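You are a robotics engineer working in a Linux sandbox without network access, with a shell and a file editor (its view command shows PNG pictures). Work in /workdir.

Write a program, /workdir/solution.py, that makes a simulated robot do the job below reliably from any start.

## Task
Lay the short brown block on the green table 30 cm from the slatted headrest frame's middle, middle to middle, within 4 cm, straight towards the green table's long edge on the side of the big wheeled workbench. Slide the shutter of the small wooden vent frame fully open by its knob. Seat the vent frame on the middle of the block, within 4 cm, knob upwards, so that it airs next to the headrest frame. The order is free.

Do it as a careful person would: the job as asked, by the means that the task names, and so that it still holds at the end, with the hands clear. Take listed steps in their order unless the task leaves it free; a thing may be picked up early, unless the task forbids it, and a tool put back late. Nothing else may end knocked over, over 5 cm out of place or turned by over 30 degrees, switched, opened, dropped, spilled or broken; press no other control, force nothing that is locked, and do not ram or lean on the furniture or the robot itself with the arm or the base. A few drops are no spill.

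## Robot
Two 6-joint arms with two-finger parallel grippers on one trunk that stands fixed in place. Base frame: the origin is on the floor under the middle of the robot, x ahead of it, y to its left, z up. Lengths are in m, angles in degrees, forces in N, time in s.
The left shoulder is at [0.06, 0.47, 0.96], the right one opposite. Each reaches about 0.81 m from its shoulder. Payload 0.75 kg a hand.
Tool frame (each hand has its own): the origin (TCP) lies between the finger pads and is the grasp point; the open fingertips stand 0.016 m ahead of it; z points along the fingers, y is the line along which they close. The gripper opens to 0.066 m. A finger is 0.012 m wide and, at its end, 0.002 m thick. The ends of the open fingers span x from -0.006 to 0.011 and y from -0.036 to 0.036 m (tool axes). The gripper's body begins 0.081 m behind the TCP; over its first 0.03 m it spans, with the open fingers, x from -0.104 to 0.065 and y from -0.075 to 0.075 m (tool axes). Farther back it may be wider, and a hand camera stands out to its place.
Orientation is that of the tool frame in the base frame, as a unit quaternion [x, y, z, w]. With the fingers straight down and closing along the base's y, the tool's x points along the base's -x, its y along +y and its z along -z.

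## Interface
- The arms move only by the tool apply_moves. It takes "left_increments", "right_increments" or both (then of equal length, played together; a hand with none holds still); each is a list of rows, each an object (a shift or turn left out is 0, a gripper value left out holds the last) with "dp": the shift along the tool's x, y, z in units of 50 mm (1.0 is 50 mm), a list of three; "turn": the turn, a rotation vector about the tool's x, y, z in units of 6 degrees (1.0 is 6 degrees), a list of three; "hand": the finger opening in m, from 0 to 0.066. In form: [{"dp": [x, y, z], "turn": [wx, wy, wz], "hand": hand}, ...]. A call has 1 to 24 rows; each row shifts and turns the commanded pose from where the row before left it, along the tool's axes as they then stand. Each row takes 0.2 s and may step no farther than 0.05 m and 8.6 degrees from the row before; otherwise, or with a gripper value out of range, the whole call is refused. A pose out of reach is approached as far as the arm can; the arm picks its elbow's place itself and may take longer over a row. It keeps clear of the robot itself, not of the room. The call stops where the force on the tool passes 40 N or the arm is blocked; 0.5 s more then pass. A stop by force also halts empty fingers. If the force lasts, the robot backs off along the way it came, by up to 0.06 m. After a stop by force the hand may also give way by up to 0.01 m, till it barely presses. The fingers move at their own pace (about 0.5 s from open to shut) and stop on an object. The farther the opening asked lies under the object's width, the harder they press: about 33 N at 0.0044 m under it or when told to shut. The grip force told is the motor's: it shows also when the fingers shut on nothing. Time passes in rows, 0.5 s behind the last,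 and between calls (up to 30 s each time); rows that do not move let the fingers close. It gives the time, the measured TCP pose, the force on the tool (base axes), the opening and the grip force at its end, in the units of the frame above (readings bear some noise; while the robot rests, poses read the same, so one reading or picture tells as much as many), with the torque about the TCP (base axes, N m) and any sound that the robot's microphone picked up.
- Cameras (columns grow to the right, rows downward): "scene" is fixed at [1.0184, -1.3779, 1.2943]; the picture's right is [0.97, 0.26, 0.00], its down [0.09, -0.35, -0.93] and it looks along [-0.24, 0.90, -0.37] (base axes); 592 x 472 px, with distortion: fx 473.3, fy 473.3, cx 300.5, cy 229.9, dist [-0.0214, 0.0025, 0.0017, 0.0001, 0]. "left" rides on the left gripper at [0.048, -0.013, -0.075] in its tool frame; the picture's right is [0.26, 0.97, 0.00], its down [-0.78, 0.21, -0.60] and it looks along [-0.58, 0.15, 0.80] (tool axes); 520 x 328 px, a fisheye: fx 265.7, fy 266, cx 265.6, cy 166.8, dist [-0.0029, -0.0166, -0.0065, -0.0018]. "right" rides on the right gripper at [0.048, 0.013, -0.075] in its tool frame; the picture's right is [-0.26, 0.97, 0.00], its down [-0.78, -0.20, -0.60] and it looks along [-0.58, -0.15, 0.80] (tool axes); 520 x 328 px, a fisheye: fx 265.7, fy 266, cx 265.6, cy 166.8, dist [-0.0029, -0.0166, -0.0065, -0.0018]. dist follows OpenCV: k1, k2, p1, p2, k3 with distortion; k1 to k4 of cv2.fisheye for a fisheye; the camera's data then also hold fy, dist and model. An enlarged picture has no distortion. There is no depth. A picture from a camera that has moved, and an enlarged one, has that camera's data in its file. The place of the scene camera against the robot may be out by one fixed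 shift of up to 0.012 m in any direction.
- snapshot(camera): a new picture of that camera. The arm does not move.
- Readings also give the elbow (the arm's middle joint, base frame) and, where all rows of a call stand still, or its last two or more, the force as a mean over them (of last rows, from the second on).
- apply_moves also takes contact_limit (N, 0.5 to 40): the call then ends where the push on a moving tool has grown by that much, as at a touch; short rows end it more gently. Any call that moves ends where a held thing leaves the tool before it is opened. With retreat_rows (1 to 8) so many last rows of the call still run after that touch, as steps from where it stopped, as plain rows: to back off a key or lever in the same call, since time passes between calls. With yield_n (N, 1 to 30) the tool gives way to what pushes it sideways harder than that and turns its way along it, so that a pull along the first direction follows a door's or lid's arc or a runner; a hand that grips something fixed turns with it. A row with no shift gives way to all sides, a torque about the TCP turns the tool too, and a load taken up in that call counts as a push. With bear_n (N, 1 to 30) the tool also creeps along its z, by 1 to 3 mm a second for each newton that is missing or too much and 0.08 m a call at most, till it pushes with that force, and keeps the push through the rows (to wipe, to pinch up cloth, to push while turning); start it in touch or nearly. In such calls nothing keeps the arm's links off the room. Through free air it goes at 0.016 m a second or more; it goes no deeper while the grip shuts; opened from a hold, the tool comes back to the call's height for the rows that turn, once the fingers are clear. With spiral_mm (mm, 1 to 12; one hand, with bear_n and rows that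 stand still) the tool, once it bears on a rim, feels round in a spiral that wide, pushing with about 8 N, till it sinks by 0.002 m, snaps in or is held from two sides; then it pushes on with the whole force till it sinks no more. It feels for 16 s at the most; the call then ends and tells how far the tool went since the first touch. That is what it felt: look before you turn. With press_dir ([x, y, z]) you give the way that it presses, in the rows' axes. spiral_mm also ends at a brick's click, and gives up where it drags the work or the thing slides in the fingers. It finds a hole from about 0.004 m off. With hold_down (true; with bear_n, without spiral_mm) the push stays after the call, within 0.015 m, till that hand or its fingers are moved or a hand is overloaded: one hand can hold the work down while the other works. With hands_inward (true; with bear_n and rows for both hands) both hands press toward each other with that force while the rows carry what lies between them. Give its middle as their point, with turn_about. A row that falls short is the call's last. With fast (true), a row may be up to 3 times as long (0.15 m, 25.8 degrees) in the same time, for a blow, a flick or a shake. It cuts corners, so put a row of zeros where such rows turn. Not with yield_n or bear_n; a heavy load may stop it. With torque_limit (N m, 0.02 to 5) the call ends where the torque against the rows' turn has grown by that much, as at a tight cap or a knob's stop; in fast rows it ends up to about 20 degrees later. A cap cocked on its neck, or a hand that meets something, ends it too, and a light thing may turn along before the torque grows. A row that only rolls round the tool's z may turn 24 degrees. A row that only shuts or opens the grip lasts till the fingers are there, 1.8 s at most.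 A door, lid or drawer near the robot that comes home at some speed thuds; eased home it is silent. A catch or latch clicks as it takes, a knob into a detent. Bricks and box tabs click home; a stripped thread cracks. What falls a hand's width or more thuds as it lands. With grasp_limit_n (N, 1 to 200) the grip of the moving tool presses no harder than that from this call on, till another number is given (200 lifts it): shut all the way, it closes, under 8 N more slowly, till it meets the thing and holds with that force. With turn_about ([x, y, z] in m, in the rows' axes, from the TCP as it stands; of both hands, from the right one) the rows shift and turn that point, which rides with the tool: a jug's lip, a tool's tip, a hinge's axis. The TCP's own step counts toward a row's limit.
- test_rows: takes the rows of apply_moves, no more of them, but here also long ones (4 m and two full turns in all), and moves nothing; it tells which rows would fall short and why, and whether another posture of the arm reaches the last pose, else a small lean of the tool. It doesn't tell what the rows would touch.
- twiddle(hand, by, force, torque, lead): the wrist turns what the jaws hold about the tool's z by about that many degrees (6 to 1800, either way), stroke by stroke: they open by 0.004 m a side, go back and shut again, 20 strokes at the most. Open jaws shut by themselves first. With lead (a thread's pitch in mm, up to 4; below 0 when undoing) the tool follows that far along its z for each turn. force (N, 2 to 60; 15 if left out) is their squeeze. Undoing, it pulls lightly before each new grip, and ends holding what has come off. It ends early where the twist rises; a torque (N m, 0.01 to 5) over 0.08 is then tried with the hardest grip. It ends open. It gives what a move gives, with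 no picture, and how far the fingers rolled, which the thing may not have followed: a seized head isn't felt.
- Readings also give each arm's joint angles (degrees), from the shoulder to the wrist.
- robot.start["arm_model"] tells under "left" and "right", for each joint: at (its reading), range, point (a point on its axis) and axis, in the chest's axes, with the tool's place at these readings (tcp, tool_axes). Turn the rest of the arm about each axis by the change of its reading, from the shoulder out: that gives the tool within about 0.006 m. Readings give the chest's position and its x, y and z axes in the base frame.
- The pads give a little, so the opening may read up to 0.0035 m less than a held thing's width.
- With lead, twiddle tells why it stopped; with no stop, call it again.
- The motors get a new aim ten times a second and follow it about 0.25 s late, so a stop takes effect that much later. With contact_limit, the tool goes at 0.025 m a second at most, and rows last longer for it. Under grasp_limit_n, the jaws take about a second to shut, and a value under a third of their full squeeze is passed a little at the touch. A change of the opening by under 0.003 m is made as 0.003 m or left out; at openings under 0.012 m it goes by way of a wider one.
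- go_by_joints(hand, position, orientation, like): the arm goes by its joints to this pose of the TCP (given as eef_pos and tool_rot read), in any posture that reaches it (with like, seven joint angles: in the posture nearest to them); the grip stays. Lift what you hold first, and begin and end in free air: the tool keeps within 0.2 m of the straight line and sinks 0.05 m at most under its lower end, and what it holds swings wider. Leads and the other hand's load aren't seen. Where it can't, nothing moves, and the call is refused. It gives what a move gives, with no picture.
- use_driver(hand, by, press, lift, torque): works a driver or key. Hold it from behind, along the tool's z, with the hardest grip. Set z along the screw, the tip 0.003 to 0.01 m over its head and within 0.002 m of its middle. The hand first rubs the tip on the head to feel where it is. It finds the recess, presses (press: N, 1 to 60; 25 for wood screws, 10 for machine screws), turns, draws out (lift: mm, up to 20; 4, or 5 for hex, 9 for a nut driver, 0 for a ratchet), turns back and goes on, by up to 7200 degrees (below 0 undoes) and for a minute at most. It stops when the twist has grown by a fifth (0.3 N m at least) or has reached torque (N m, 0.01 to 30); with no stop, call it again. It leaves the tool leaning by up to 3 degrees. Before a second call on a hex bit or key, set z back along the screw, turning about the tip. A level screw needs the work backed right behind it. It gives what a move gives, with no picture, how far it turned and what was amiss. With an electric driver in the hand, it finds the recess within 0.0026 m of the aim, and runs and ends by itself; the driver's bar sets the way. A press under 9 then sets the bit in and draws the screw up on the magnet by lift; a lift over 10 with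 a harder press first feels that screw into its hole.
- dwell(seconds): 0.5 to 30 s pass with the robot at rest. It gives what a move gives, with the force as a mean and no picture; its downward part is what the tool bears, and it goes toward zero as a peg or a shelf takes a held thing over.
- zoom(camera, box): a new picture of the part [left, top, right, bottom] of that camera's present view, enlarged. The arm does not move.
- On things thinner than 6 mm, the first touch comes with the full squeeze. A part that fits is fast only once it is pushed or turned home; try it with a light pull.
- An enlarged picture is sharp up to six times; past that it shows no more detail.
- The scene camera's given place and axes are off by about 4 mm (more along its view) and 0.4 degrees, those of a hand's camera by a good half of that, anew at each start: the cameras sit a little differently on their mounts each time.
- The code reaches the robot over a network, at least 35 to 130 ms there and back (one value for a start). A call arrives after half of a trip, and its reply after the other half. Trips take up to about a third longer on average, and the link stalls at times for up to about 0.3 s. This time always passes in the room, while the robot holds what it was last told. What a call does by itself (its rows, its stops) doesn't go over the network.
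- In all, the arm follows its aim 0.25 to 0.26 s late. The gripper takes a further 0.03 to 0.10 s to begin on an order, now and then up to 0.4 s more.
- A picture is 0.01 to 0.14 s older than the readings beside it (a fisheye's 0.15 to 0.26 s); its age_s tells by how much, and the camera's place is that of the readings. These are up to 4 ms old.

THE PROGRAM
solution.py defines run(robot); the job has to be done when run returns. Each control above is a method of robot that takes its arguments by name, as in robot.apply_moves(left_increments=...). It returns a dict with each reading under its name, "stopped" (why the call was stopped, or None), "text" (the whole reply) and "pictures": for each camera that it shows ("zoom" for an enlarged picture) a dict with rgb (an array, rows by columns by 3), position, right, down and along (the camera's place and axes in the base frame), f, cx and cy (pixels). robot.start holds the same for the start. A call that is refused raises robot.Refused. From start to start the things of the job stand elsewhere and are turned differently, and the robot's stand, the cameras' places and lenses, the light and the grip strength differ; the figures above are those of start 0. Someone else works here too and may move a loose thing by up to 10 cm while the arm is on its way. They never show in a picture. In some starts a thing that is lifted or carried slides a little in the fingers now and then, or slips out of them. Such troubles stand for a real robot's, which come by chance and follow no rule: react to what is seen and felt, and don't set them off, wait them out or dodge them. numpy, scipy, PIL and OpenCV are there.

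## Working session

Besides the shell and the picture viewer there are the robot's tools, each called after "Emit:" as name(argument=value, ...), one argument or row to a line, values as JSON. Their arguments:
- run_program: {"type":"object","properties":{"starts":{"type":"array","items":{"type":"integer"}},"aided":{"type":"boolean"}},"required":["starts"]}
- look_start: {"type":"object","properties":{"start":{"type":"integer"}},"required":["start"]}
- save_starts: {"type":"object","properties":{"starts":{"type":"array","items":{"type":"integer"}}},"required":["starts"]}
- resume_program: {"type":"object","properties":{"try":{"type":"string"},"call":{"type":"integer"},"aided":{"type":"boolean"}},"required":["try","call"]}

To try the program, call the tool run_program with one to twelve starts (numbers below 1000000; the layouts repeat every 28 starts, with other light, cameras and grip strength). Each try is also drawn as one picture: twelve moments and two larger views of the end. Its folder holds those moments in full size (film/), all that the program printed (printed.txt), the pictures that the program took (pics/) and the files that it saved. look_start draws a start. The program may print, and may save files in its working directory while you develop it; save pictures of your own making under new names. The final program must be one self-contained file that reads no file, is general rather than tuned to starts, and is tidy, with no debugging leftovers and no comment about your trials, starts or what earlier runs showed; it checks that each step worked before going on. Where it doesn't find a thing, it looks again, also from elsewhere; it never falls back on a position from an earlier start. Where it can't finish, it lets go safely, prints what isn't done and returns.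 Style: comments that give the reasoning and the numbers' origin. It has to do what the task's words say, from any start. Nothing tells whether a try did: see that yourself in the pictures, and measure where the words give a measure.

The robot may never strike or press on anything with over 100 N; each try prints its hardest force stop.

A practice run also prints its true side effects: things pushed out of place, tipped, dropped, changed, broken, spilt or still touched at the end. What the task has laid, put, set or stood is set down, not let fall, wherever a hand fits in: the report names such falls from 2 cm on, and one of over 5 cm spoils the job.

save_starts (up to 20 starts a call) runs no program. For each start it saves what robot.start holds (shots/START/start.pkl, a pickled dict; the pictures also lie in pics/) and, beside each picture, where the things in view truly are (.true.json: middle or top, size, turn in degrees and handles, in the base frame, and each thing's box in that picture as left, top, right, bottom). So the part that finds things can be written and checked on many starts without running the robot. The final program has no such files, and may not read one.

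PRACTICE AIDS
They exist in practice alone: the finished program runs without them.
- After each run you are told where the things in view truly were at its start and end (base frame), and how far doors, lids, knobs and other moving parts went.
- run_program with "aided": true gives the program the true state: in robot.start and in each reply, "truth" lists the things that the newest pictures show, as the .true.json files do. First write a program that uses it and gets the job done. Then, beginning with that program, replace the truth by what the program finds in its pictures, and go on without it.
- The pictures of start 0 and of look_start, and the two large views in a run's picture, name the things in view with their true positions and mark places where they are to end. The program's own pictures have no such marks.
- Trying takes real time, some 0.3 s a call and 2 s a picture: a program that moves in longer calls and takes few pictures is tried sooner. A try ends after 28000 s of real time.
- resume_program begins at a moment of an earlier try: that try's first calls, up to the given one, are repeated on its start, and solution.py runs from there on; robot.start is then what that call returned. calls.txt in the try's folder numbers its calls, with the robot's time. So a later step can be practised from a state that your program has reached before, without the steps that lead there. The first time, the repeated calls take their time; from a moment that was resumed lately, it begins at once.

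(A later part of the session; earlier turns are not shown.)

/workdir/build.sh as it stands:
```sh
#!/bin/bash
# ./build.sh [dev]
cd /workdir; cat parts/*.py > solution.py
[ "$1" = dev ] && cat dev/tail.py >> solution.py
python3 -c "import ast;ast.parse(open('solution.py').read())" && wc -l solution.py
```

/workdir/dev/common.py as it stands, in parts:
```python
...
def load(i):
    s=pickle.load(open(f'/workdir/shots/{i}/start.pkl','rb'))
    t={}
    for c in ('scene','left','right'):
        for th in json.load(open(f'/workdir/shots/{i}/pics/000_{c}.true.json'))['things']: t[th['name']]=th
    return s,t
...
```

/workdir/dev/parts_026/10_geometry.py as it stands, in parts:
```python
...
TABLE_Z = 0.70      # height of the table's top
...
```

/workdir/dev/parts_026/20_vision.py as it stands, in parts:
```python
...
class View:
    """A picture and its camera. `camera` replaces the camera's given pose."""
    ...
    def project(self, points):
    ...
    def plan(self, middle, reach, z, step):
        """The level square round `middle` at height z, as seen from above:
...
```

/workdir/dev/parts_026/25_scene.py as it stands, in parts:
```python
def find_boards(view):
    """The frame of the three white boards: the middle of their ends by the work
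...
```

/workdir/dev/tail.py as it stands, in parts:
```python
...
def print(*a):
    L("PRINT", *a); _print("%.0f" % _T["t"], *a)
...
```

```bash
cd /workdir; for s in 10 18 21; do echo == $s; grep -E "PLAN|scene_fit block|bear_down" runs/029_start$s/dev.log | cut -c1-210 | head -12; done; ./build.sh; md5sum solution.py; awk 'length>120' solution.py | wc -l; python3 -m pyflakes solution.py 2>&1 | head; sed -n '/def plan_stop/,/# -- moves/p' solution.py
```

```text
== 10
   5.7 scene_fit block block [ 0.6312 -0.1696  0.7006] yaw 117.2 tilt 0.1 slide 0.0000 sup 1.00 shown 1.00 TRUE [0.651, -0.165, 0.712] yaw 117.0 tilt 0 
  22.3 scene_fit block block [ 0.6313 -0.1696  0.7001] yaw 117.1 tilt 0.0 slide 0.0000 sup 1.00 shown 1.00 TRUE [0.651, -0.165, 0.712] yaw 117.0 tilt 0 
  22.3 PLAN r tilt 30 at [94. 24. 43.] yaw -82 via 0 dyaw 0 to [ 0.4794 -0.1396  0.7   ] q [[36.0, 58.0, 63.0, 1.0, 31.0, -1.0], [47.0, 47.0, 83.0, 1.0, 34.0, -1.0]]
  40.1 bear_down depth 9 z - start 0.4 push 12.1
  53.0 scene_fit block block [ 0.5006 -0.1191  0.6983] yaw 133.6 tilt 0.1 slide 0.0000 sup 1.00 shown 1.00 TRUE [0.525, -0.116, 0.712] yaw 134.0 tilt 0 
  53.0 PLAN r tilt 20 at [94. 21. 43.] yaw -87 via 0 dyaw 0 to [ 0.4795 -0.1696  0.7   ] q [[46.0, 48.0, 80.0, 0.0, 35.0, -1.0], [44.0, 42.0, 91.0, 0.0, 35.0, -1.0]]
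  70.8 bear_down depth 9 z - start 0.3 push 13.5
  81.3 scene_fit block block [ 0.4908 -0.1437  0.6994] yaw 144.9 tilt 0.0 slide 0.0000 sup 1.00 shown 1.00 TRUE [0.512, -0.139, 0.712] yaw 145.0 tilt 0 
  81.3 PLAN r tilt 22 at [-0.  0. 22.] yaw 180 via 0 dyaw 45 to [ 0.487  -0.0995  0.7   ] q [[43.0, 60.0, 61.0, -25.0, 60.0, 90.0], [43.0, 56.0, 69.0, -18.0, 40.0, 45.0]]
 109.4 bear_down depth 15 z - start -6.6 push 9.3
 119.7 scene_fit block block [ 0.487  -0.095   0.6992] yaw -170.1 tilt 0.0 slide 0.0000 sup 1.00 shown 1.00 TRUE [0.508, -0.091, 0.712] yaw -170.0 tilt 0 
 119.7 PLAN l tilt 22 at [-58.   0.  44.] yaw 90 via 0 dyaw 0 to [0.2981 0.0897 0.7   ] q [[-33.0, 55.0, 65.0, -26.0, 49.0, 68.0], [-43.0, 40.0, 98.0, -34.0, 30.0, 70.0]]
== 18
   6.1 scene_fit block block [ 0.5764 -0.0325  0.7126] yaw 94.7 tilt 0.0 slide 0.0000 sup 1.00 shown 1.00 TRUE [0.588, -0.035, 0.712] yaw -85.0 tilt 0 
  21.8 scene_fit block block [ 0.58   -0.0315  0.7017] yaw 94.8 tilt 0.0 slide 0.0000 sup 1.00 shown 1.00 TRUE [0.588, -0.035, 0.712] yaw -85.0 tilt 0 
  21.8 PLAN l tilt 0 at [-59.   4.  41.] yaw 90 via 0 dyaw 0 to [0.4388 0.2364 0.7   ] q [[-30.0, 43.0, 89.0, -3.0, 49.0, 60.0], [-27.0, 49.0, 76.0, -3.0, 56.0, 64.0]]
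  49.8 bear_down depth 12 z - start -5.8 push 8.3
  58.9 scene_fit block block [ 0.5799 -0.0316  0.7018] yaw 94.8 tilt 0.0 slide 0.0000 sup 1.00 shown 1.00 TRUE [0.588, -0.035, 0.712] yaw -85.0 tilt 0 
  58.9 PLAN r tilt 27 at [-94.  23.  43.] yaw -61 via 0 dyaw 0 to [ 0.4687 -0.0636  0.7   ] q [[34.0, 55.0, 68.0, -1.0, 32.0, -1.0], [38.0, 43.0, 90.0, -1.0, 33.0, -1.0]]
  75.8 bear_down depth 9 z - start 0.4 push 12.5
  86.9 scene_fit block block [ 0.5118 -0.0742  0.6994] yaw 72.0 tilt 0.3 slide 0.0000 sup 1.00 shown 1.00 TRUE [0.526, -0.076, 0.712] yaw -108.0 tilt 0 
  86.9 PLAN r tilt 22 at [ 0.  0. 22.] yaw 0 via 0 dyaw -30 to [ 0.4514 -0.0236  0.7   ] q [[36.0, 60.0, 60.0, 17.0, 45.0, -48.0], [49.0, 56.0, 69.0, -6.0, 35.0, 9.0]]
 114.0 bear_down depth 12 z - start -7.4 push 9.5
 123.8 scene_fit block block [ 0.46   -0.019   0.7026] yaw 42.0 tilt 0.2 slide 0.0000 sup 1.00 shown 1.00 TRUE [0.468, -0.022, 0.712] yaw -138.0 tilt 0 
 123.8 PLAN l tilt 0 at [-58.   4.  41.] yaw 90 via 0 dyaw 0 to [0.3088 0.2341 0.7   ] q [[-27.0, 49.0, 76.0, -3.0, 56.0, 62.0], [-36.0, 33.0, 108.0, -3.0, 39.0, 53.0]]
== 21
   5.5 scene_fit block block [ 0.5957 -0.0662  0.7068] yaw 127.9 tilt 0.2 slide 0.0000 sup 1.00 shown 1.00 TRUE [0.61, -0.066, 0.712] yaw 128.0 tilt 0 
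  21.7 scene_fit block block [ 0.6004 -0.0666  0.7019] yaw 128.2 tilt 0.1 slide 0.0000 sup 1.00 shown 1.00 TRUE [0.61, -0.066, 0.712] yaw 128.0 tilt 0 
  21.7 PLAN l tilt 36 at [96. 24. 43.] yaw -173 via 0 dyaw 0 to [0.4833 0.0113 0.7   ] q [[-45.0, 63.0, 55.0, 0.0, 27.0, 1.0], [-47.0, 46.0, 84.0, 0.0, 33.0, 1.0]]
  40.4 bear_down depth 9 z - start 0.5 push 10.8
  53.0 scene_fit block block [0.4902 0.006  0.7024] yaw 126.4 tilt 0.1 slide 0.0000 sup 1.00 shown 1.00 TRUE [0.499, 0.006, 0.712] yaw 126.0 tilt 0 
  53.0 PLAN l tilt 0 at [-59.   4.  41.] yaw 90 via 0 dyaw 0 to [0.3025 0.2255 0.7   ] q [[-29.0, 49.0, 77.0, 0.0, 55.0, 61.0], [-38.0, 34.0, 108.0, 0.0, 38.0, 52.0]]
  71.4 bear_down depth 15 z - start -0.8 push 19.8
  89.3 scene_fit block block [0.4904 0.0058 0.7025] yaw 126.3 tilt 0.1 slide 0.0000 sup 1.00 shown 1.00 TRUE [0.499, 0.006, 0.712] yaw 126.0 tilt 0 
  89.3 PLAN l tilt -24 at [62.  6. 41.] yaw 60 via 0 dyaw -53 to [0.4861 0.0065 0.725 ] q [[-50.0, 39.0, 101.0, 30.0, 52.0, 49.0], [-53.0, 53.0, 67.0, 28.0, 52.0, 105.0]]
 122.2 bear_down depth 12 z - start -6.5 push -1.5
1495 solution.py
93ac11de84b76922218a7781c0a93775  solution.py
0
python3.13: No module named pyflakes
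    def plan_stop(self, thing, goals, ignoring="block", keep_free=()):
        """The best way to a stop from which the thing can go on to its goals, and its cost.
        A stop with no such way on is a last resort, to try again from there."""
        options = [(np.inf, None)]
        for kind, turnings in ((Carrying, range(0, 360, 30)), (Dragging, [0])):
            stops = self.stops(thing, turnings, keep_free)
            # A vent that lies on the block would drag that along.
            if not len(stops.pos) or (kind.drags and thing.pose.pos[2] > TABLE_Z):
                continue
            onward = np.minimum(self.planner(thing).onward(stops, *goals) + 1.5, DEAD_END)
            for _ in range(4):
                cost, plan = self.planner(thing, kind, ignoring).best(stops, onward)
                if plan is None:
                    break
                # That estimate knows nothing of obstacles, so the way on is planned in full.
                stop = plan.route[-1]
                off = np.linalg.norm(stops.pos - stop.pos, axis=-1) + np.abs(wrap(stops.yaw - stop.yaw))
                full = min(self.planner(thing.at(stop), Carrying, ignoring).best(*goals)[0] + 1.5, DEAD_END)
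                options.append((cost - onward[off.argmin()] + full, plan))
                if full < DEAD_END or onward[off.argmin()] == DEAD_END:
                    break
                onward[off < 0.05] = DEAD_END
        return min(options, key=lambda option: option[0])

    def plan_move(self, thing, ignoring="block"):
        """Straight to the goal, or by way of a stop where that is much easier or the only way."""
        goals = self.goals(thing.name)
        options = [self.planner(thing, Carrying, ignoring).best(*goals)]
        if options[0][0] > 3:
            options.append(self.plan_stop(thing, goals, ignoring))
        if options[0][0] > 3 and thing.name == "block":
            # Dragging is inexact, so it takes the block all the way only where little else does.
            straight = stacked([lying(self.goal, thing.pose.yaw)])
            options.append(self.planner(thing, Dragging, ignoring).best(straight, np.array([10.0])))
        return min(options, key=lambda option: option[0])

    def step(self):
        """Do the next thing that is needed. False if there is no way to."""
        block, vent, undone = self.thing("block"), self.thing("vent"), self.undone
        if LAY in undone:
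            cost, plan = (np.inf, None) if self.sight.block_is_covered() else self.plan_move(block)
            if cost > DEAD_END and self.clear_vent_away(cost):
                return True
            if plan or SLIDE not in undone:
                return self.shift(block, plan)
        if undone == [SEAT]:
            return self.shift(vent, self.plan_move(vent)[1])
        # Pressing on its knob would tip a vent that lies across the block or askew.
        lengthwise = SEAT not in undone and abs(wrap(vent.pose.yaw - block.pose.yaw, 180)) < 25
        plan = self.planner(vent).sliding() if vent.pose.pos[2] == TABLE_Z or lengthwise else None
        if plan:
            return self.open_shutter(vent, plan)
        return self.shift(vent, self.plan_stop(vent, self.goals("vent"))[1])

    def clear_vent_away(self, cost):
        """Move the vent aside if laying the block then costs less, by more than that move is worth."""
        vent = self.thing("vent")
        free_cost, plan = self.plan_move(self.thing("block"), ignoring="vent")
        if free_cost + DEAD_END / 3 >= cost:
            return False
        keep_free = along(plan.route, 0.05, 30) + [lying(self.goal, plan.route[-1].yaw)]
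        return self.shift(vent, self.plan_stop(vent, self.goals("vent"), keep_free=keep_free)[1])

    # -- moves
```

Emit:
run_program(
  starts=[332,333,334,335,336,337,338,339,340,341,342,343],
)

```text
start 332: the program ran to its end; ended at 148 s after 117 calls; force stops 0; side effects: none; picture: runs/030_start332/film.png
truly, at the start (base frame, m): seasoned sample middle [0.516, -0.067, 0.712], turned 169.0 degrees; green steel table top [0.874, -0.225, 0.7], turned 180.0 degrees; second vent shutter middle [0.436, 0.144, 0.719], slid to 0.0 (shut 0.0, open 0.115); sliding vent middle [0.386, 0.115, 0.714], turned -150.0 degrees
truly, at the end (base frame, m): seasoned sample middle [0.519, -0.153, 0.712], turned -176.0 degrees; green steel table top [0.874, -0.225, 0.7], turned 180.0 degrees; second vent shutter middle [0.466, -0.163, 0.744], slid to 0.115 (shut 0.0, open 0.115); sliding vent middle [0.523, -0.159, 0.739], turned -176.0 degrees
truly, parts that move: second vent shutter slides from 0 (shut) to 115 (open) mm: 0 at the start, 0 to 115 on the way, 115 at the end
Carrying the block with the right hand.
Opening the shutter with the left hand.
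Carrying the vent with the right hand.
The job is done.

start 333: the program ran to its end; ended at 150 s after 113 calls; force stops 0; side effects: none; picture: runs/030_start333/film.png
truly, at the start (base frame, m): seasoned sample middle [0.549, -0.266, 0.712], turned -24.0 degrees; green steel table top [0.874, -0.225, 0.7], turned 180.0 degrees; second vent shutter middle [0.477, 0.017, 0.719], slid to 0.0 (shut 0.0, open 0.115); sliding vent middle [0.43, -0.016, 0.714], turned -145.0 degrees; cabin headrest middle [0.443, -0.555, 0.722], turned 180.0 degrees
truly, at the end (base frame, m): seasoned sample middle [0.445, -0.259, 0.712], turned -9.0 degrees; green steel table top [0.874, -0.225, 0.7], turned 180.0 degrees; second vent shutter middle [0.392, -0.249, 0.744], slid to 0.115 (shut 0.0, open 0.115); sliding vent middle [0.449, -0.257, 0.739], turned 171.0 degrees
truly, parts that move: second vent shutter slides from 0 (shut) to 115 (open) mm: 0 at the start, 0 to 115 on the way, 115 at the end
Carrying the block with the right hand.
Opening the shutter with the left hand.
Carrying the vent with the right hand.
The job is done.

start 334: the program ran to its end; ended at 157 s after 137 calls; force stops 0; side effects: none; picture: runs/030_start334/film.png
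truly, at the start (base frame, m): seasoned sample middle [0.572, -0.288, 0.712], turned 4.0 degrees; green steel table top [0.874, -0.225, 0.7], turned 180.0 degrees; second vent shutter middle [0.421, 0.017, 0.719], slid to 0.0 (shut 0.0, open 0.115); sliding vent middle [0.397, 0.07, 0.714], turned 115.0 degrees; cabin headrest middle [0.463, -0.517, 0.722], turned 180.0 degrees
truly, at the end (base frame, m): seasoned sample middle [0.455, -0.224, 0.712], turned -27.0 degrees; green steel table top [0.874, -0.225, 0.7], turned 180.0 degrees; second vent shutter middle [0.416, -0.2, 0.744], slid to 0.1135 (shut 0.0, open 0.115); sliding vent middle [0.465, -0.225, 0.739], turned 153.0 degrees
truly, parts that move: second vent shutter slides from 0 (shut) to 115 (open) mm: 0 at the start, 0 to 115 on the way, 113.5 at the end
Carrying the block with the right hand.
Opening the shutter with the left hand.
Carrying the vent with the right hand.
The job is done.

start 335: the program ran to its end; ended at 140 s after 120 calls; force stops 0; side effects: none; picture: runs/030_start335/film.png
truly, at the start (base frame, m): seasoned sample middle [0.614, -0.253, 0.712], turned 86.0 degrees; green steel table top [0.874, -0.225, 0.7], turned -180.0 degrees; second vent shutter middle [0.42, -0.087, 0.719], slid to 0.0 (shut 0.0, open 0.115); sliding vent middle [0.379, -0.046, 0.714], turned 135.0 degrees; cabin headrest middle [0.492, -0.593, 0.722], turned -180.0 degrees
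truly, at the end (base frame, m): seasoned sample middle [0.499, -0.294, 0.712], turned 101.0 degrees; green steel table top [0.874, -0.225, 0.7], turned -180.0 degrees; second vent shutter middle [0.496, -0.242, 0.744], slid to 0.1139 (shut 0.0, open 0.115); sliding vent middle [0.507, -0.297, 0.739], turned 102.0 degrees
truly, parts that move: second vent shutter slides from 0 (shut) to 115 (open) mm: 0 at the start, 0 to 115 on the way, 113.9 at the end
Carrying the block with the right hand.
Opening the shutter with the right hand.
Carrying the vent with the right hand.
The job is done.

start 336: the program ran to its end; ended at 160 s after 123 calls; force stops 0; side effects: none; picture: runs/030_start336/film.png
truly, at the start (base frame, m): seasoned sample middle [0.603, -0.086, 0.712], turned -101.0 degrees; green steel table top [0.874, -0.225, 0.7], turned 180.0 degrees; second vent shutter middle [0.443, 0.12, 0.719], slid to 0.0 (shut 0.0, open 0.115); sliding vent middle [0.387, 0.137, 0.714], turned 164.0 degrees; cabin headrest middle [0.393, -0.456, 0.722], turned 180.0 degrees
truly, at the end (base frame, m): seasoned sample middle [0.394, -0.154, 0.712], turned -71.0 degrees; green steel table top [0.874, -0.225, 0.7], turned 180.0 degrees; second vent shutter middle [0.394, -0.096, 0.744], slid to 0.115 (shut 0.0, open 0.115); sliding vent middle [0.398, -0.153, 0.739], turned 95.0 degrees
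truly, parts that move: second vent shutter slides from 0 (shut) to 115 (open) mm: 0 at the start, 0 to 115 on the way, 115 at the end
Carrying the block with the right hand.
Opening the shutter with the left hand.
Carrying the vent with the right hand.
The job is done.

start 337: the program ran to its end; ended at 172 s after 144 calls; force stops 0; side effects: none; picture: runs/030_start337/film.png
truly, at the start (base frame, m): seasoned sample middle [0.593, -0.101, 0.712], turned 117.0 degrees; green steel table top [0.874, -0.225, 0.7], turned 180.0 degrees; second vent shutter middle [0.467, 0.104, 0.719], slid to 0.0 (shut 0.0, open 0.115); sliding vent middle [0.41, 0.114, 0.714], turned 170.0 degrees; cabin headrest middle [0.487, -0.427, 0.722], turned 180.0 degrees
truly, at the end (base frame, m): seasoned sample middle [0.488, -0.13, 0.712], turned 134.0 degrees; second vent shutter middle [0.448, -0.086, 0.744], slid to 0.115 (shut 0.0, open 0.115); sliding vent middle [0.488, -0.127, 0.739], turned 135.0 degrees
truly, parts that move: second vent shutter slides from 0 (shut) to 115 (open) mm: 0 at the start, 0 to 115 on the way, 115 at the end
Dragging the block with the right hand.
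Carrying the block with the right hand.
Opening the shutter with the left hand.
Trouble: the vent is not where it was seen.
Opening the shutter with the left hand.
Carrying the vent with the right hand.
The job is done.

start 338: the program ran to its end; ended at 174 s after 146 calls; force stops 0; side effects: none; picture: runs/030_start338/film.png
truly, at the start (base frame, m): seasoned sample middle [0.622, 0.141, 0.712], turned -104.0 degrees; green steel table top [0.775, 0.424, 0.7], turned -90.0 degrees; second vent shutter middle [0.316, 0.008, 0.719], slid to 0.0 (shut 0.0, open 0.115); sliding vent middle [0.316, -0.05, 0.714], turned -90.0 degrees
truly, at the end (base frame, m): seasoned sample middle [0.551, 0.043, 0.712], turned -64.0 degrees; green steel table top [0.775, 0.424, 0.7], turned -90.0 degrees; second vent shutter middle [0.57, -0.013, 0.744], slid to 0.115 (shut 0.0, open 0.115); sliding vent middle [0.545, 0.038, 0.739], turned -64.0 degrees
truly, parts that move: second vent shutter slides from 0 (shut) to 115 (open) mm: 0 at the start, 0 to 115 on the way, 115 at the end
Dragging the block with the left hand.
Carrying the block with the left hand.
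Opening the shutter with the right hand.
Carrying the vent with the right hand.
The job is done.

start 339: the program ran to its end; ended at 186 s after 155 calls; force stops 0; side effects: none; picture: runs/030_start339/film.png
truly, at the start (base frame, m): seasoned sample middle [0.627, -0.177, 0.712], turned -45.0 degrees; green steel table top [0.874, -0.225, 0.7], turned -180.0 degrees; second vent shutter middle [0.407, 0.102, 0.719], slid to 0.0 (shut 0.0, open 0.115); sliding vent middle [0.385, 0.048, 0.714], turned -112.0 degrees; cabin headrest middle [0.488, -0.516, 0.722], turned -180.0 degrees
truly, at the end (base frame, m): seasoned sample middle [0.491, -0.218, 0.712], turned -76.0 degrees; green steel table top [0.874, -0.225, 0.7], turned -180.0 degrees; second vent shutter middle [0.508, -0.275, 0.744], slid to 0.1146 (shut 0.0, open 0.115); sliding vent middle [0.496, -0.22, 0.739], turned -77.0 degrees
truly, parts that move: second vent shutter slides from 0 (shut) to 115 (open) mm: 0 at the start, 0 to 115 on the way, 114.6 at the end
Dragging the block with the right hand.
Carrying the block with the right hand.
Opening the shutter with the left hand.
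Carrying the vent with the right hand.
Trouble: the vent is not where it was seen.
Carrying the vent with the right hand.
The job is done.

start 340: the program ran to its end; ended at 142 s after 119 calls; force stops 0; side effects: none; picture: runs/030_start340/film.png
truly, at the start (base frame, m): seasoned sample middle [0.618, -0.102, 0.712], turned -163.0 degrees; green steel table top [0.874, -0.225, 0.7], turned 180.0 degrees; second vent shutter middle [0.458, 0.184, 0.719], slid to 0.0 (shut 0.0, open 0.115); sliding vent middle [0.4, 0.184, 0.714], turned 180.0 degrees; cabin headrest middle [0.457, -0.341, 0.722], turned 180.0 degrees
truly, at the end (base frame, m): seasoned sample middle [0.464, -0.042, 0.712], turned -179.0 degrees; green steel table top [0.874, -0.225, 0.7], turned 180.0 degrees; second vent shutter middle [0.417, -0.04, 0.744], slid to 0.1145 (shut 0.0, open 0.115); sliding vent middle [0.473, -0.038, 0.739], turned -179.0 degrees
truly, parts that move: second vent shutter slides from 0 (shut) to 115 (open) mm: 0 at the start, 0 to 115 on the way, 114.5 at the end
Carrying the block with the right hand.
Opening the shutter with the left hand.
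Carrying the vent with the left hand.
The job is done.

start 341: the program ran to its end; ended at 173 s after 142 calls; force stops 0; side effects: none; picture: runs/030_start341/film.png
truly, at the start (base frame, m): seasoned sample middle [0.622, -0.147, 0.712], turned -13.0 degrees; green steel table top [0.874, -0.225, 0.7], turned 180.0 degrees; second vent shutter middle [0.466, 0.155, 0.719], slid to 0.0 (shut 0.0, open 0.115); sliding vent middle [0.422, 0.117, 0.714], turned -139.0 degrees; cabin headrest middle [0.452, -0.43, 0.722], turned 180.0 degrees
truly, at the end (base frame, m): seasoned sample middle [0.451, -0.125, 0.712], turned -14.0 degrees; green steel table top [0.874, -0.225, 0.7], turned 180.0 degrees; second vent shutter middle [0.396, -0.113, 0.744], slid to 0.115 (shut 0.0, open 0.115); sliding vent middle [0.452, -0.127, 0.739], turned 166.0 degrees
truly, parts that move: second vent shutter slides from 0 (shut) to 115 (open) mm: 0 at the start, 0 to 115 on the way, 115 at the end
Carrying the block with the right hand.
Trouble: the block slipped out of the fingers.
Carrying the block with the right hand.
Opening the shutter with the left hand.
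Carrying the vent with the right hand.
The job is done.

start 342: the program ran to its end; ended at 425 s after 322 calls; force stops 0; side effects: none; picture: runs/030_start342/film.png
truly, at the start (base frame, m): seasoned sample middle [0.513, -0.244, 0.712], turned -164.0 degrees; green steel table top [0.874, -0.225, 0.7], turned 180.0 degrees; second vent shutter middle [0.429, 0.045, 0.719], slid to 0.0 (shut 0.0, open 0.115); sliding vent middle [0.39, 0.002, 0.714], turned -132.0 degrees; cabin headrest middle [0.433, -0.592, 0.722], turned 180.0 degrees
truly, at the end (base frame, m): seasoned sample middle [0.428, -0.28, 0.712], turned -164.0 degrees; green steel table top [0.874, -0.225, 0.7], turned 180.0 degrees; second vent shutter middle [0.378, -0.296, 0.744], slid to 0.115 (shut 0.0, open 0.115); sliding vent middle [0.433, -0.28, 0.739], turned -164.0 degrees
truly, parts that move: second vent shutter slides from 0 (shut) to 115 (open) mm: 0 at the start, 0 to 115 on the way, 115 at the end
Carrying the block with the right hand.
Trouble: the block is not where it was seen.
Opening the shutter with the left hand.
Carrying the vent with the right hand.
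Carrying the vent with the right hand.
Carrying the vent with the right hand.
Carrying the vent with the right hand.
Carrying the vent with the right hand.
Carrying the vent with the right hand.
Carrying the vent with the right hand.
Trouble: the vent slipped out of the fingers.
Carrying the vent with the right hand.
The job is done.

start 343: the program ran to its end; ended at 793 s after 534 calls; force stops 0; side effects: none; picture: runs/030_start343/film.png
truly, at the start (base frame, m): seasoned sample middle [0.495, -0.065, 0.712], turned -176.0 degrees; green steel table top [0.874, -0.225, 0.7], turned 180.0 degrees; second vent shutter middle [0.475, 0.181, 0.719], slid to 0.0 (shut 0.0, open 0.115); sliding vent middle [0.417, 0.181, 0.714], turned -180.0 degrees
truly, at the end (base frame, m): seasoned sample middle [0.355, -0.049, 0.712], turned -176.0 degrees; green steel table top [0.874, -0.225, 0.7], turned 180.0 degrees; second vent shutter middle [0.475, 0.181, 0.719], slid to 0.0 (shut 0.0, open 0.115); sliding vent middle [0.417, 0.181, 0.714], turned -180.0 degrees
truly, parts that move: second vent shutter slides from 0 (shut) to 115 (open) mm: 0 at the start, 0 to 0 on the way, 0 at the end
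Carrying the block with the right hand.
Carrying the block with the right hand.
Carrying the block with the right hand.
Carrying the block with the right hand.
Carrying the block with the right hand.
Carrying the block with the right hand.
Carrying the block with the right hand.
Carrying the block with the right hand.
Carrying the block with the right hand.
Carrying the block with the right hand.
Carrying the block with the right hand.
Carrying the block with the right hand.
Carrying the block with the right hand.
Carrying the block with the right hand.
Carrying the block with the right hand.
Carrying the block with the right hand.
Carrying the block with the right hand.
Carrying the block with the right hand.
Not done: lay the block, open the shutter, seat the vent.
```

View /workdir/runs/030_start343/film.png

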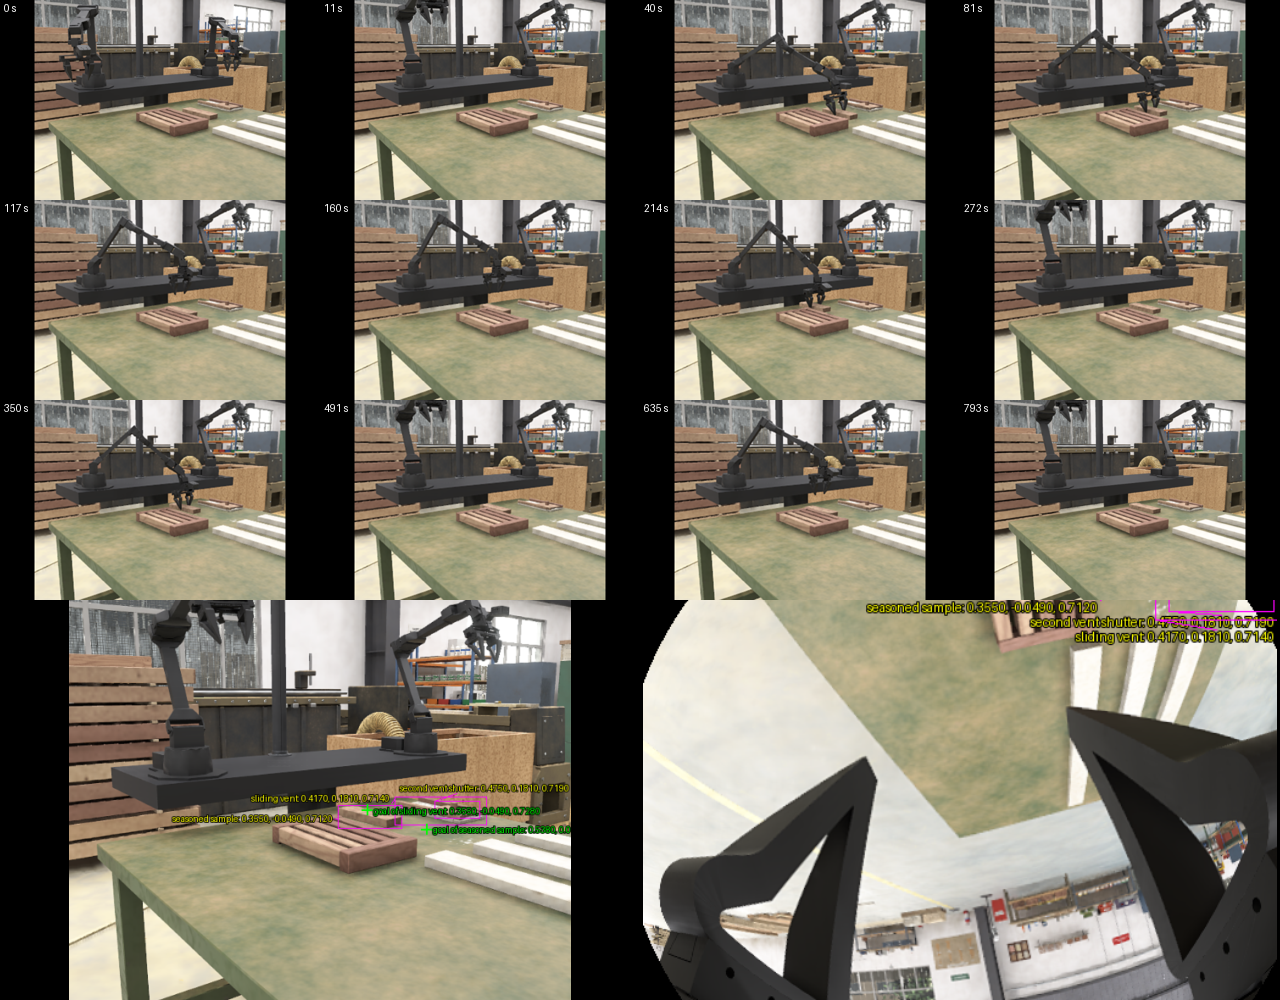

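View /workdir/runs/030_start342/film.png

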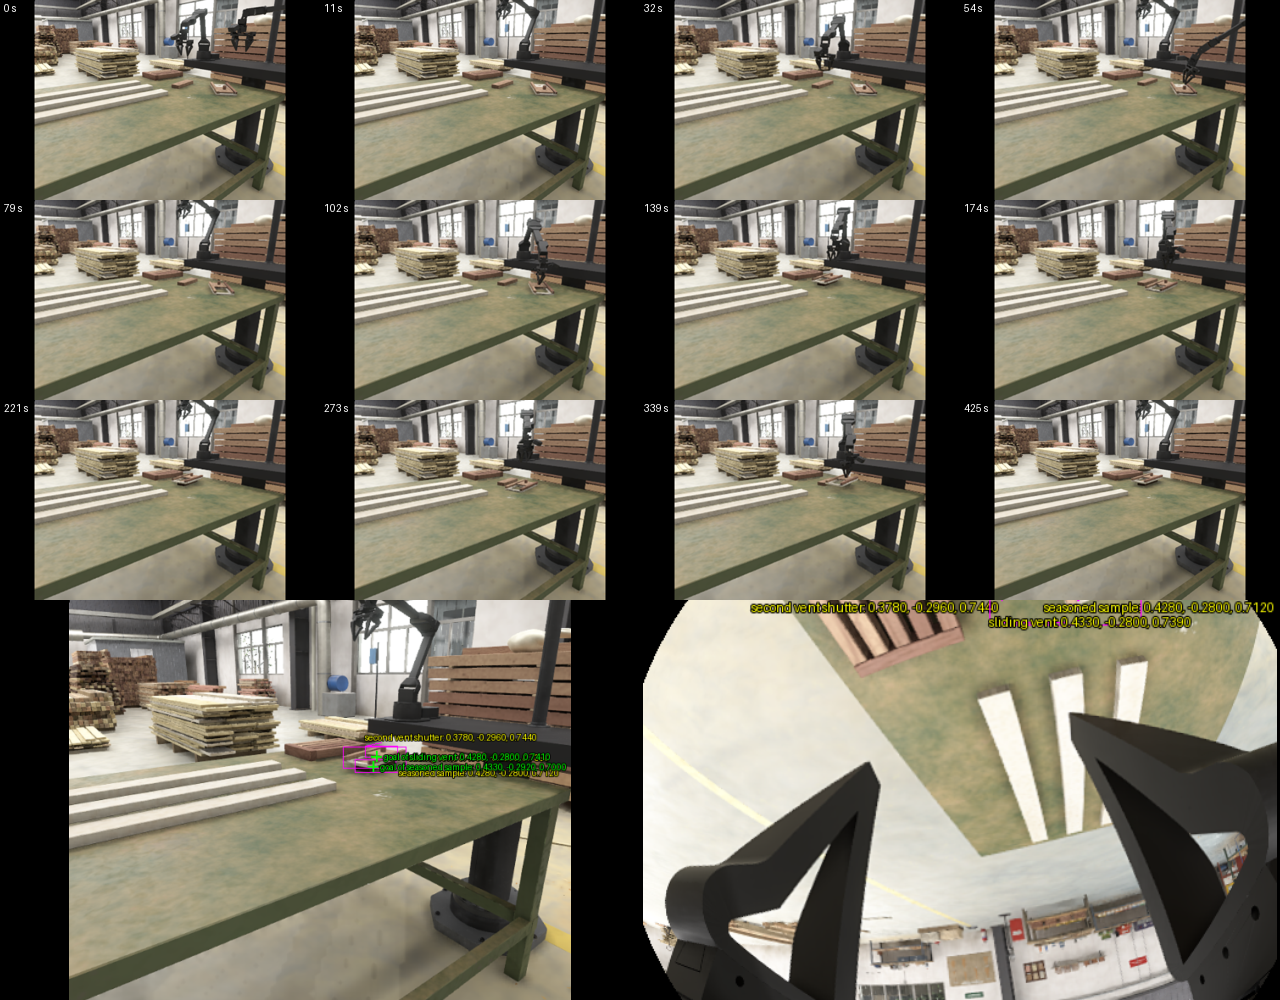

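```bash
cd /workdir; ./build.sh dev; ls runs/030_start343/pics | head -60 | tr '\n' ' '; head -40 runs/030_start343/calls.txt | tr '\n' ';'
```

```text
1573 solution.py
000_left.json 000_left.png 000_right.json 000_right.png 000_scene.json 000_scene.png 003_scene.json 003_scene.png 004_zoom.json 004_zoom.png 005_scene.json 005_scene.png 006_zoom.json 006_zoom.png 007_scene.json 007_scene.png 008_zoom.json 008_zoom.png 009_scene.json 009_scene.png 011_left.json 011_left.png 015_right.json 015_right.png 018_zoom.json 018_zoom.png 019_zoom.json 019_zoom.png 020_zoom.json 020_zoom.png 023_right.json 023_right.png 025_right.json 025_right.png 027_right.json 027_right.png 029_right.json 029_right.png 034_right.json 034_right.png 038_right.json 038_right.png 040_right.json 040_right.png 054_zoom.json 054_zoom.png 055_zoom.json 055_zoom.png 056_zoom.json 056_zoom.png 059_right.json 059_right.png 061_right.json 061_right.png 063_right.json 063_right.png 065_right.json 065_right.png 070_right.json 070_right.png 1 2.5 s apply_moves;2 4.8 s apply_moves;3 5.0 s snapshot;4 5.8 s zoom;5 6.3 s snapshot;6 7.9 s zoom;7 9.1 s snapshot;8 10.3 s zoom;9 10.7 s snapshot;10 13.5 s apply_moves;11 13.6 s snapshot;12 16.3 s apply_moves;13 18.9 s apply_moves;14 19.0 s snapshot;15 21.7 s apply_moves;16 21.8 s zoom;17 21.9 s zoom;18 22.1 s zoom;19 33.8 s apply_moves;20 33.9 s snapshot;21 35.3 s apply_moves;22 35.4 s snapshot;23 36.7 s apply_moves;24 36.8 s snapshot;25 37.8 s apply_moves;26 37.9 s snapshot;27 39.6 s apply_moves;28 41.0 s apply_moves;29 42.2 s apply_moves;30 42.3 s snapshot;31 43.5 s apply_moves;32 45.9 s apply_moves;33 46.0 s snapshot;34 47.3 s apply_moves;35 47.4 s snapshot;36 48.6 s apply_moves;37 50.0 s apply_moves;38 51.0 s apply_moves;39 52.0 s apply_moves;40 53.0 s apply_moves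;
```

Emit:
run_program(
  starts=[343],
  aided=true,
)

```text
start 343: the program ran to its end; ended at 792 s after 522 calls; force stops 0; side effects: none; picture: runs/031_start343/film.png
truly, at the start (base frame, m): seasoned sample middle [0.495, -0.065, 0.712], turned -176.0 degrees; green steel table top [0.874, -0.225, 0.7], turned 180.0 degrees; second vent shutter middle [0.475, 0.181, 0.719], slid to 0.0 (shut 0.0, open 0.115); sliding vent middle [0.417, 0.181, 0.714], turned -180.0 degrees
truly, at the end (base frame, m): seasoned sample middle [0.344, -0.109, 0.712], turned -177.0 degrees; green steel table top [0.874, -0.225, 0.7], turned 180.0 degrees; second vent shutter middle [0.475, 0.181, 0.719], slid to 0.0 (shut 0.0, open 0.115); sliding vent middle [0.417, 0.181, 0.714], turned -180.0 degrees
truly, parts that move: second vent shutter slides from 0 (shut) to 115 (open) mm: 0 at the start, 0 to 0 on the way, 0 at the end
goal [0.5896 0.0056 0.7   ] table -11.0 boards -11.0
24 Carrying the block with the right hand.
69 Carrying the block with the right hand.
86 Trouble: the block is not where it was seen.
94 Carrying the block with the right hand.
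137 Carrying the block with the right hand.
180 Carrying the block with the right hand.
224 Carrying the block with the right hand.
265 Carrying the block with the right hand.
308 Carrying the block with the right hand.
351 Carrying the block with the right hand.
394 Carrying the block with the right hand.
438 Carrying the block with the right hand.
482 Carrying the block with the right hand.
523 Carrying the block with the right hand.
569 Carrying the block with the right hand.
614 Carrying the block with the right hand.
661 Carrying the block with the right hand.
706 Carrying the block with the right hand.
748 Carrying the block with the right hand.
791 Not done: lay the block, open the shutter, seat the vent.
calls 522 cpu 216
```

```bash
cd /workdir/dev; cat ../parts/20_vision.py | sed -n 1,120p; cat > t17.py <<'E'
from lib import *
def pic(path):
    j=json.load(open(path[:-4]+'.json')); j['rgb']=cv2.imread(path)[:,:,::-1]; return j
view=View(pic('/workdir/runs/030_start343/pics/009_scene.png'))
b=find_boards(view); print(b.pos,b.yaw)
step,length=0.008,0.6
points,rgb,clear=view.plan((0.45,0.0),1.0+length,TABLE_Z+0.028,step)
im=np.ascontiguousarray(np.clip(rgb,0,255).astype(np.uint8)[:,:,::-1]); im=cv2.resize(im,None,fx=2,fy=2)
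sc=cv2.resize(cv2.imread('/workdir/runs/030_start343/pics/009_scene.png'),None,fx=802/472,fy=802/472)
for y in (-0.163,0,0.163):
    c=b([(0,y-.0375,.028),(0.54,y-.0375,.028),(0.54,y+.0375,.028),(0,y+.0375,.028)])
    cv2.polylines(sc,[(view.project(c)*802/472).astype(np.int32)],True,(0,0,255),1,cv2.LINE_AA)
h=min(len(im),len(sc)); cv2.imwrite('b343.png',np.hstack([sc[:h],im[:h]]))
E
python3 t17.py
```

```text
# ---------------------------------------------------------------- pictures

def chroma(rgb):
    """log(R/G) and log(G/B): they tell the materials apart in light and shade."""
    level = np.log(rgb + 4.0)
    return np.stack([level[..., 0] - level[..., 1], level[..., 1] - level[..., 2]], -1)


# Chroma of wood, white paint and the green top against neutral grey.
CHROMA = np.array([[0.19, 0.14], [0.0, 0.0], [0.0, 0.20]])


class View:
    """A picture and its camera. `camera` replaces the camera's given pose."""

    def __init__(self, picture, camera=None):
        axes = np.array([picture["right"], picture["down"], picture["along"]], float).T
        self.camera = camera or Pose(picture["position"], Rotation.from_matrix(axes).as_matrix())
        self.focal = np.array([picture["f"], picture.get("fy", picture["f"])], float)
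        self.centre = np.array([picture["cx"], picture["cy"]], float)
        self.model, self.dist = picture.get("model"), picture.get("dist")
        self.rgb = cv2.GaussianBlur(np.asarray(picture["rgb"], np.float32), (0, 0), 0.7)
        self.size = np.array(self.rgb.shape[1::-1])
        # The robot is dark grey; wood is coloured even in the shade.
        soft = cv2.GaussianBlur(self.rgb, (0, 0), 1.0)
        bright = soft.max(-1)
        grey = soft[..., 0] - soft[..., 2] < 0.22 * bright + 5
        dark = ((bright < 0.42 * np.percentile(bright, 75)) & grey).astype(np.uint8)
        self.robot = cv2.morphologyEx(dark, cv2.MORPH_OPEN, np.ones((7, 7), np.uint8))
        self.clear = 1.0 - cv2.dilate(self.robot, np.ones((5, 5), np.uint8)).astype(np.float32)

    def project(self, points):
        q = self.camera.inverse()(points)
        if self.model == "fisheye":
            r = np.maximum(np.hypot(q[..., 0], q[..., 1]), 1e-9)
            t = np.arctan2(r, q[..., 2])
            scale = t * np.polyval([*self.dist[3::-1], 1.0], t * t) / r
            xy, valid = q[..., :2] * scale[..., None], t < 1.3
        else:
            xy = q[..., :2] / np.maximum(q[..., 2:], 1e-6)
            r2 = (xy ** 2).sum(-1)
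            valid = (q[..., 2] > 0) & (r2 < 4)
            if self.dist is not None and len(self.dist) == 5:
                k1, k2, p1, p2, k3 = self.dist
                x, y, gain = xy[..., 0], xy[..., 1], np.polyval([k3, k2, k1, 1.0], r2)
                xy = np.stack([x * gain + 2 * p1 * x * y + p2 * (r2 + 2 * x * x),
                               y * gain + 2 * p2 * x * y + p1 * (r2 + 2 * y * y)], -1)
        return np.where(valid[..., None], xy * self.focal + self.centre, -1e4)

    def sample(self, pixels):
        """The colours at a grid of pixels, and whether the view there is clear."""
        grid = pixels.astype(np.float32)
        return (cv2.remap(self.rgb, grid, None, cv2.INTER_LINEAR),
                cv2.remap(self.clear, grid, None, cv2.INTER_LINEAR) > 0.99)

    def plan(self, middle, reach, z, step):
        """The level square round `middle` at height z, as seen from above:
        its points, colours and clear places."""
        ticks = np.arange(-round(reach / step), round(reach / step) + 1) * step
        x, y = np.meshgrid(middle[0] + ticks, middle[1] + ticks, indexing="ij")
        points = np.stack([x, y, np.full_like(x, z)], -1)
        return (points, *self.sample(self.project(points)))


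def woodiness(rgb, bias=0.0):
    """+1 on wood, -1 elsewhere. The measure reads 0.1 and more on the wood, 0 on
    white and less on the top, its tan stains included; `bias` is a colour cast."""
    ab = chroma(rgb)
    return np.tanh((ab[..., 0] - 0.5 * ab[..., 1] - 0.045 - bias) / 0.03)


def covered(others, eye, points):
    """Whether the rays from `eye` through the points meet or graze any of the other things."""
    hit = np.zeros(points.shape[:-1], bool)
    for other in others:
        local, boxes = other.pose.inverse(), other.boxes[:, :6] + other.doubt * np.array([-1, 1] * 3)
        hit |= first_hit(boxes, local(eye), local(points) - local(eye)) >= 0
    return hit


def rough_matches(view, guess, reach, yaws, slides, others=()):
    """Slide a thing's pattern of wood over a plan view, up to `reach` from the guess.
    Yields the thing at the places that match, best first. What is hidden, or
    belongs to the things `others`, counts neither way."""
    name, middle, eye = guess.name, guess.pose.pos, view.camera.pos
    step, top = 0.004, middle[2] + SIZE[name][2]
    half = round((np.hypot(*SIZE[name][:2]) / 2 + 0.07) / step) * step  # with room for the flanks
    points, rgb, clear = view.plan(middle, reach + half, top, step)
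    clear &= ~covered(others, eye, points)
    maps = [(woodiness(rgb, bias) * clear).astype(np.float32) for bias in (-0.025, 0.0, 0.025)]
    stencil = view.plan(middle, half, top, step)[0]
    kinds, scores = [(yaw, slide) for yaw in yaws for slide in slides], []
    for yaw, slide in kinds:
        local, boxes = lying(middle, yaw, middle[2]).inverse(), boxes_of(name, slide)
        material = material_of(boxes, first_hit(boxes, local(eye), local(stencil) - local(eye)))
        wood = material == WOOD
        rim = (cv2.dilate((material != GROUND).astype(np.uint8), np.ones((9, 9))) > 0) & ~wood
        pattern = (wood / (2 * wood.sum() + 1) - rim / (2 * rim.sum() + 1)).astype(np.float32)
        scores.append(np.max([cv2.matchTemplate(m, pattern, cv2.TM_CCORR) for m in maps], 0))
    score, kind = np.max(scores, 0), np.argmax(scores, 0)
    places = points[len(stencil) // 2:, len(stencil) // 2:][:len(score), :len(score)]
    while score.max() > 0.2:        # a perfect match scores 1, a plain surface 0
        best = np.unravel_index(score.argmax(), score.shape)
        yaw, slide = kinds[kind[best]]
        yield Thing(name, lying(places[best], yaw, middle[2]), slide, score[best])
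        score[np.linalg.norm(places - places[best], axis=-1) < 0.1] = 0


def outline(thing, eye, spacing=0.004):
    """Points, in the thing's frame, at which one material ends against another
    as seen from `eye`. With them: the outward normals, the edges' directions,
    the materials inside and outside, and whether they ride on the shutter."""
    boxes, eye = thing.boxes, thing.pose.inverse()(eye)
    parts = []
    for number, box in enumerate(boxes):
        low, high, rounding = box[0:6:2], box[1:6:2], box[7]
        if rounding > 0.005:        # the knob is round and only hides things
            continue
        for axis in range(3):
[0.578 0.016 0.7  ] -10.99999999999999
```

View /workdir/dev/b343.png

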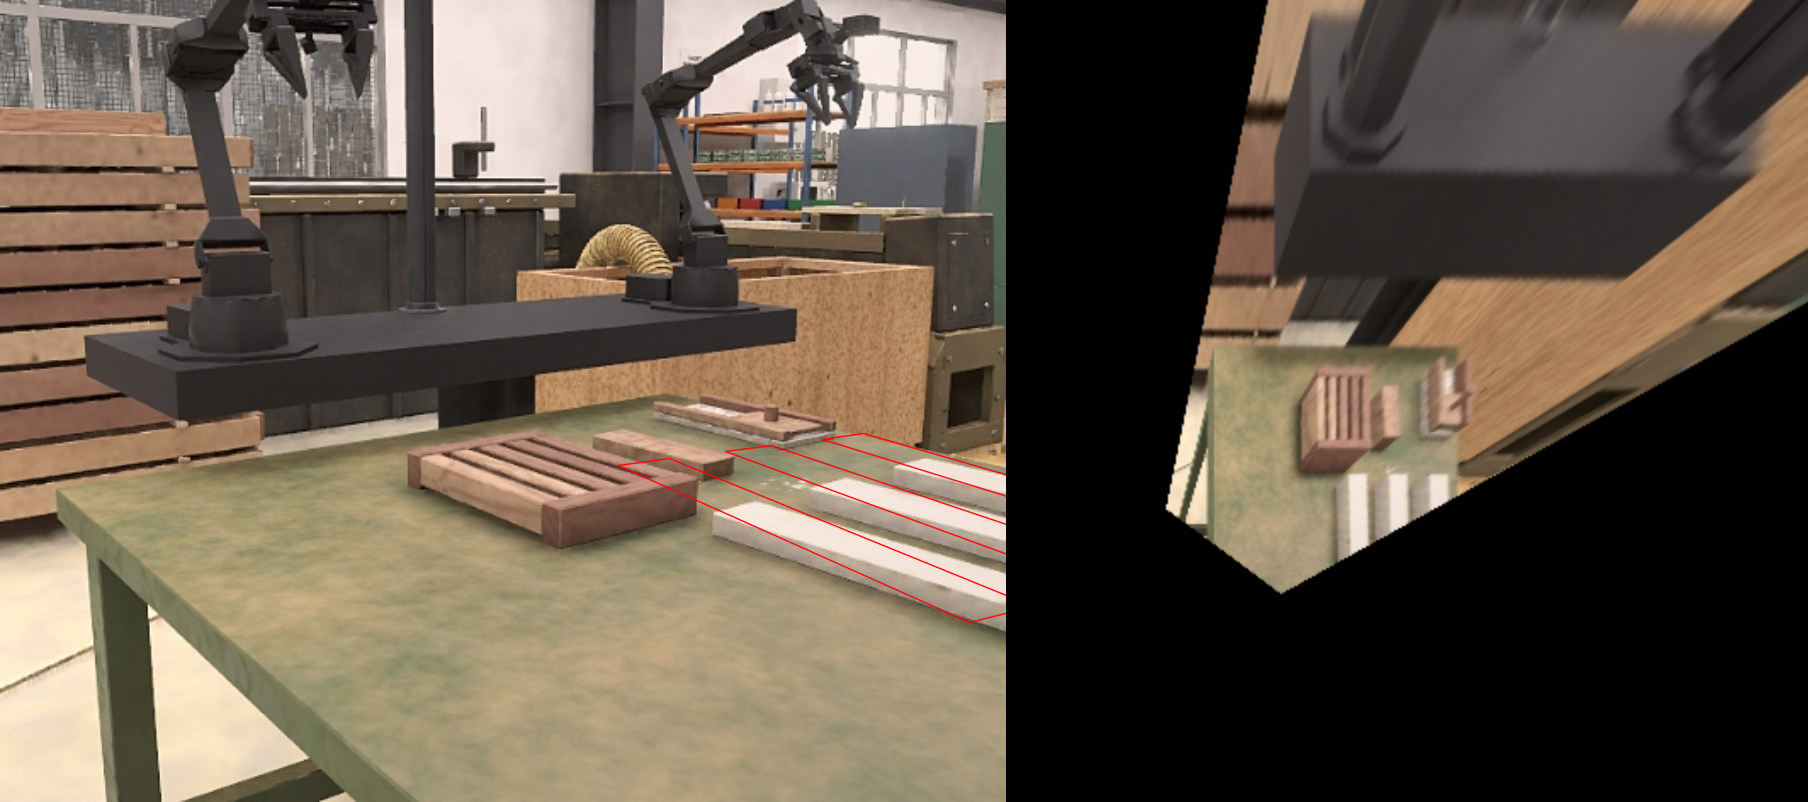

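Emit:
save_starts(
  starts=[1000,1001,1002,1003,1004,1005,1006,1007,1008,1009,1010,1011,1012,1013,1014,1015,1016,1017,1018,1019],
)

```text
shots/1000: start.pkl, pics/000_scene.true.json, pics/000_right.true.json, pics/000_left.true.json
shots/1001: start.pkl, pics/000_scene.true.json, pics/000_right.true.json, pics/000_left.true.json
shots/1002: start.pkl, pics/000_scene.true.json, pics/000_right.true.json, pics/000_left.true.json
shots/1003: start.pkl, pics/000_scene.true.json, pics/000_right.true.json, pics/000_left.true.json
shots/1004: start.pkl, pics/000_scene.true.json, pics/000_right.true.json, pics/000_left.true.json
shots/1005: start.pkl, pics/000_scene.true.json, pics/000_right.true.json, pics/000_left.true.json
shots/1006: start.pkl, pics/000_scene.true.json, pics/000_right.true.json, pics/000_left.true.json
shots/1007: start.pkl, pics/000_scene.true.json, pics/000_right.true.json, pics/000_left.true.json
shots/1008: start.pkl, pics/000_scene.true.json, pics/000_right.true.json, pics/000_left.true.json
shots/1009: start.pkl, pics/000_scene.true.json, pics/000_right.true.json, pics/000_left.true.json
shots/1010: start.pkl, pics/000_scene.true.json, pics/000_right.true.json, pics/000_left.true.json
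shots/1011: start.pkl, pics/000_scene.true.json, pics/000_right.true.json, pics/000_left.true.json
shots/1012: start.pkl, pics/000_scene.true.json, pics/000_right.true.json, pics/000_left.true.json
shots/1013: start.pkl, pics/000_scene.true.json, pics/000_right.true.json, pics/000_left.true.json
shots/1014: start.pkl, pics/000_scene.true.json, pics/000_right.true.json, pics/000_left.true.json
shots/1015: start.pkl, pics/000_scene.true.json, pics/000_right.true.json, pics/000_left.true.json
shots/1016: start.pkl, pics/000_scene.true.json, pics/000_right.true.json, pics/000_left.true.json
shots/1017: start.pkl, pics/000_scene.true.json, pics/000_right.true.json, pics/000_left.true.json
shots/1018: start.pkl, pics/000_scene.true.json, pics/000_right.true.json, pics/000_left.true.json
shots/1019: start.pkl, pics/000_scene.true.json, pics/000_right.true.json, pics/000_left.true.json
```

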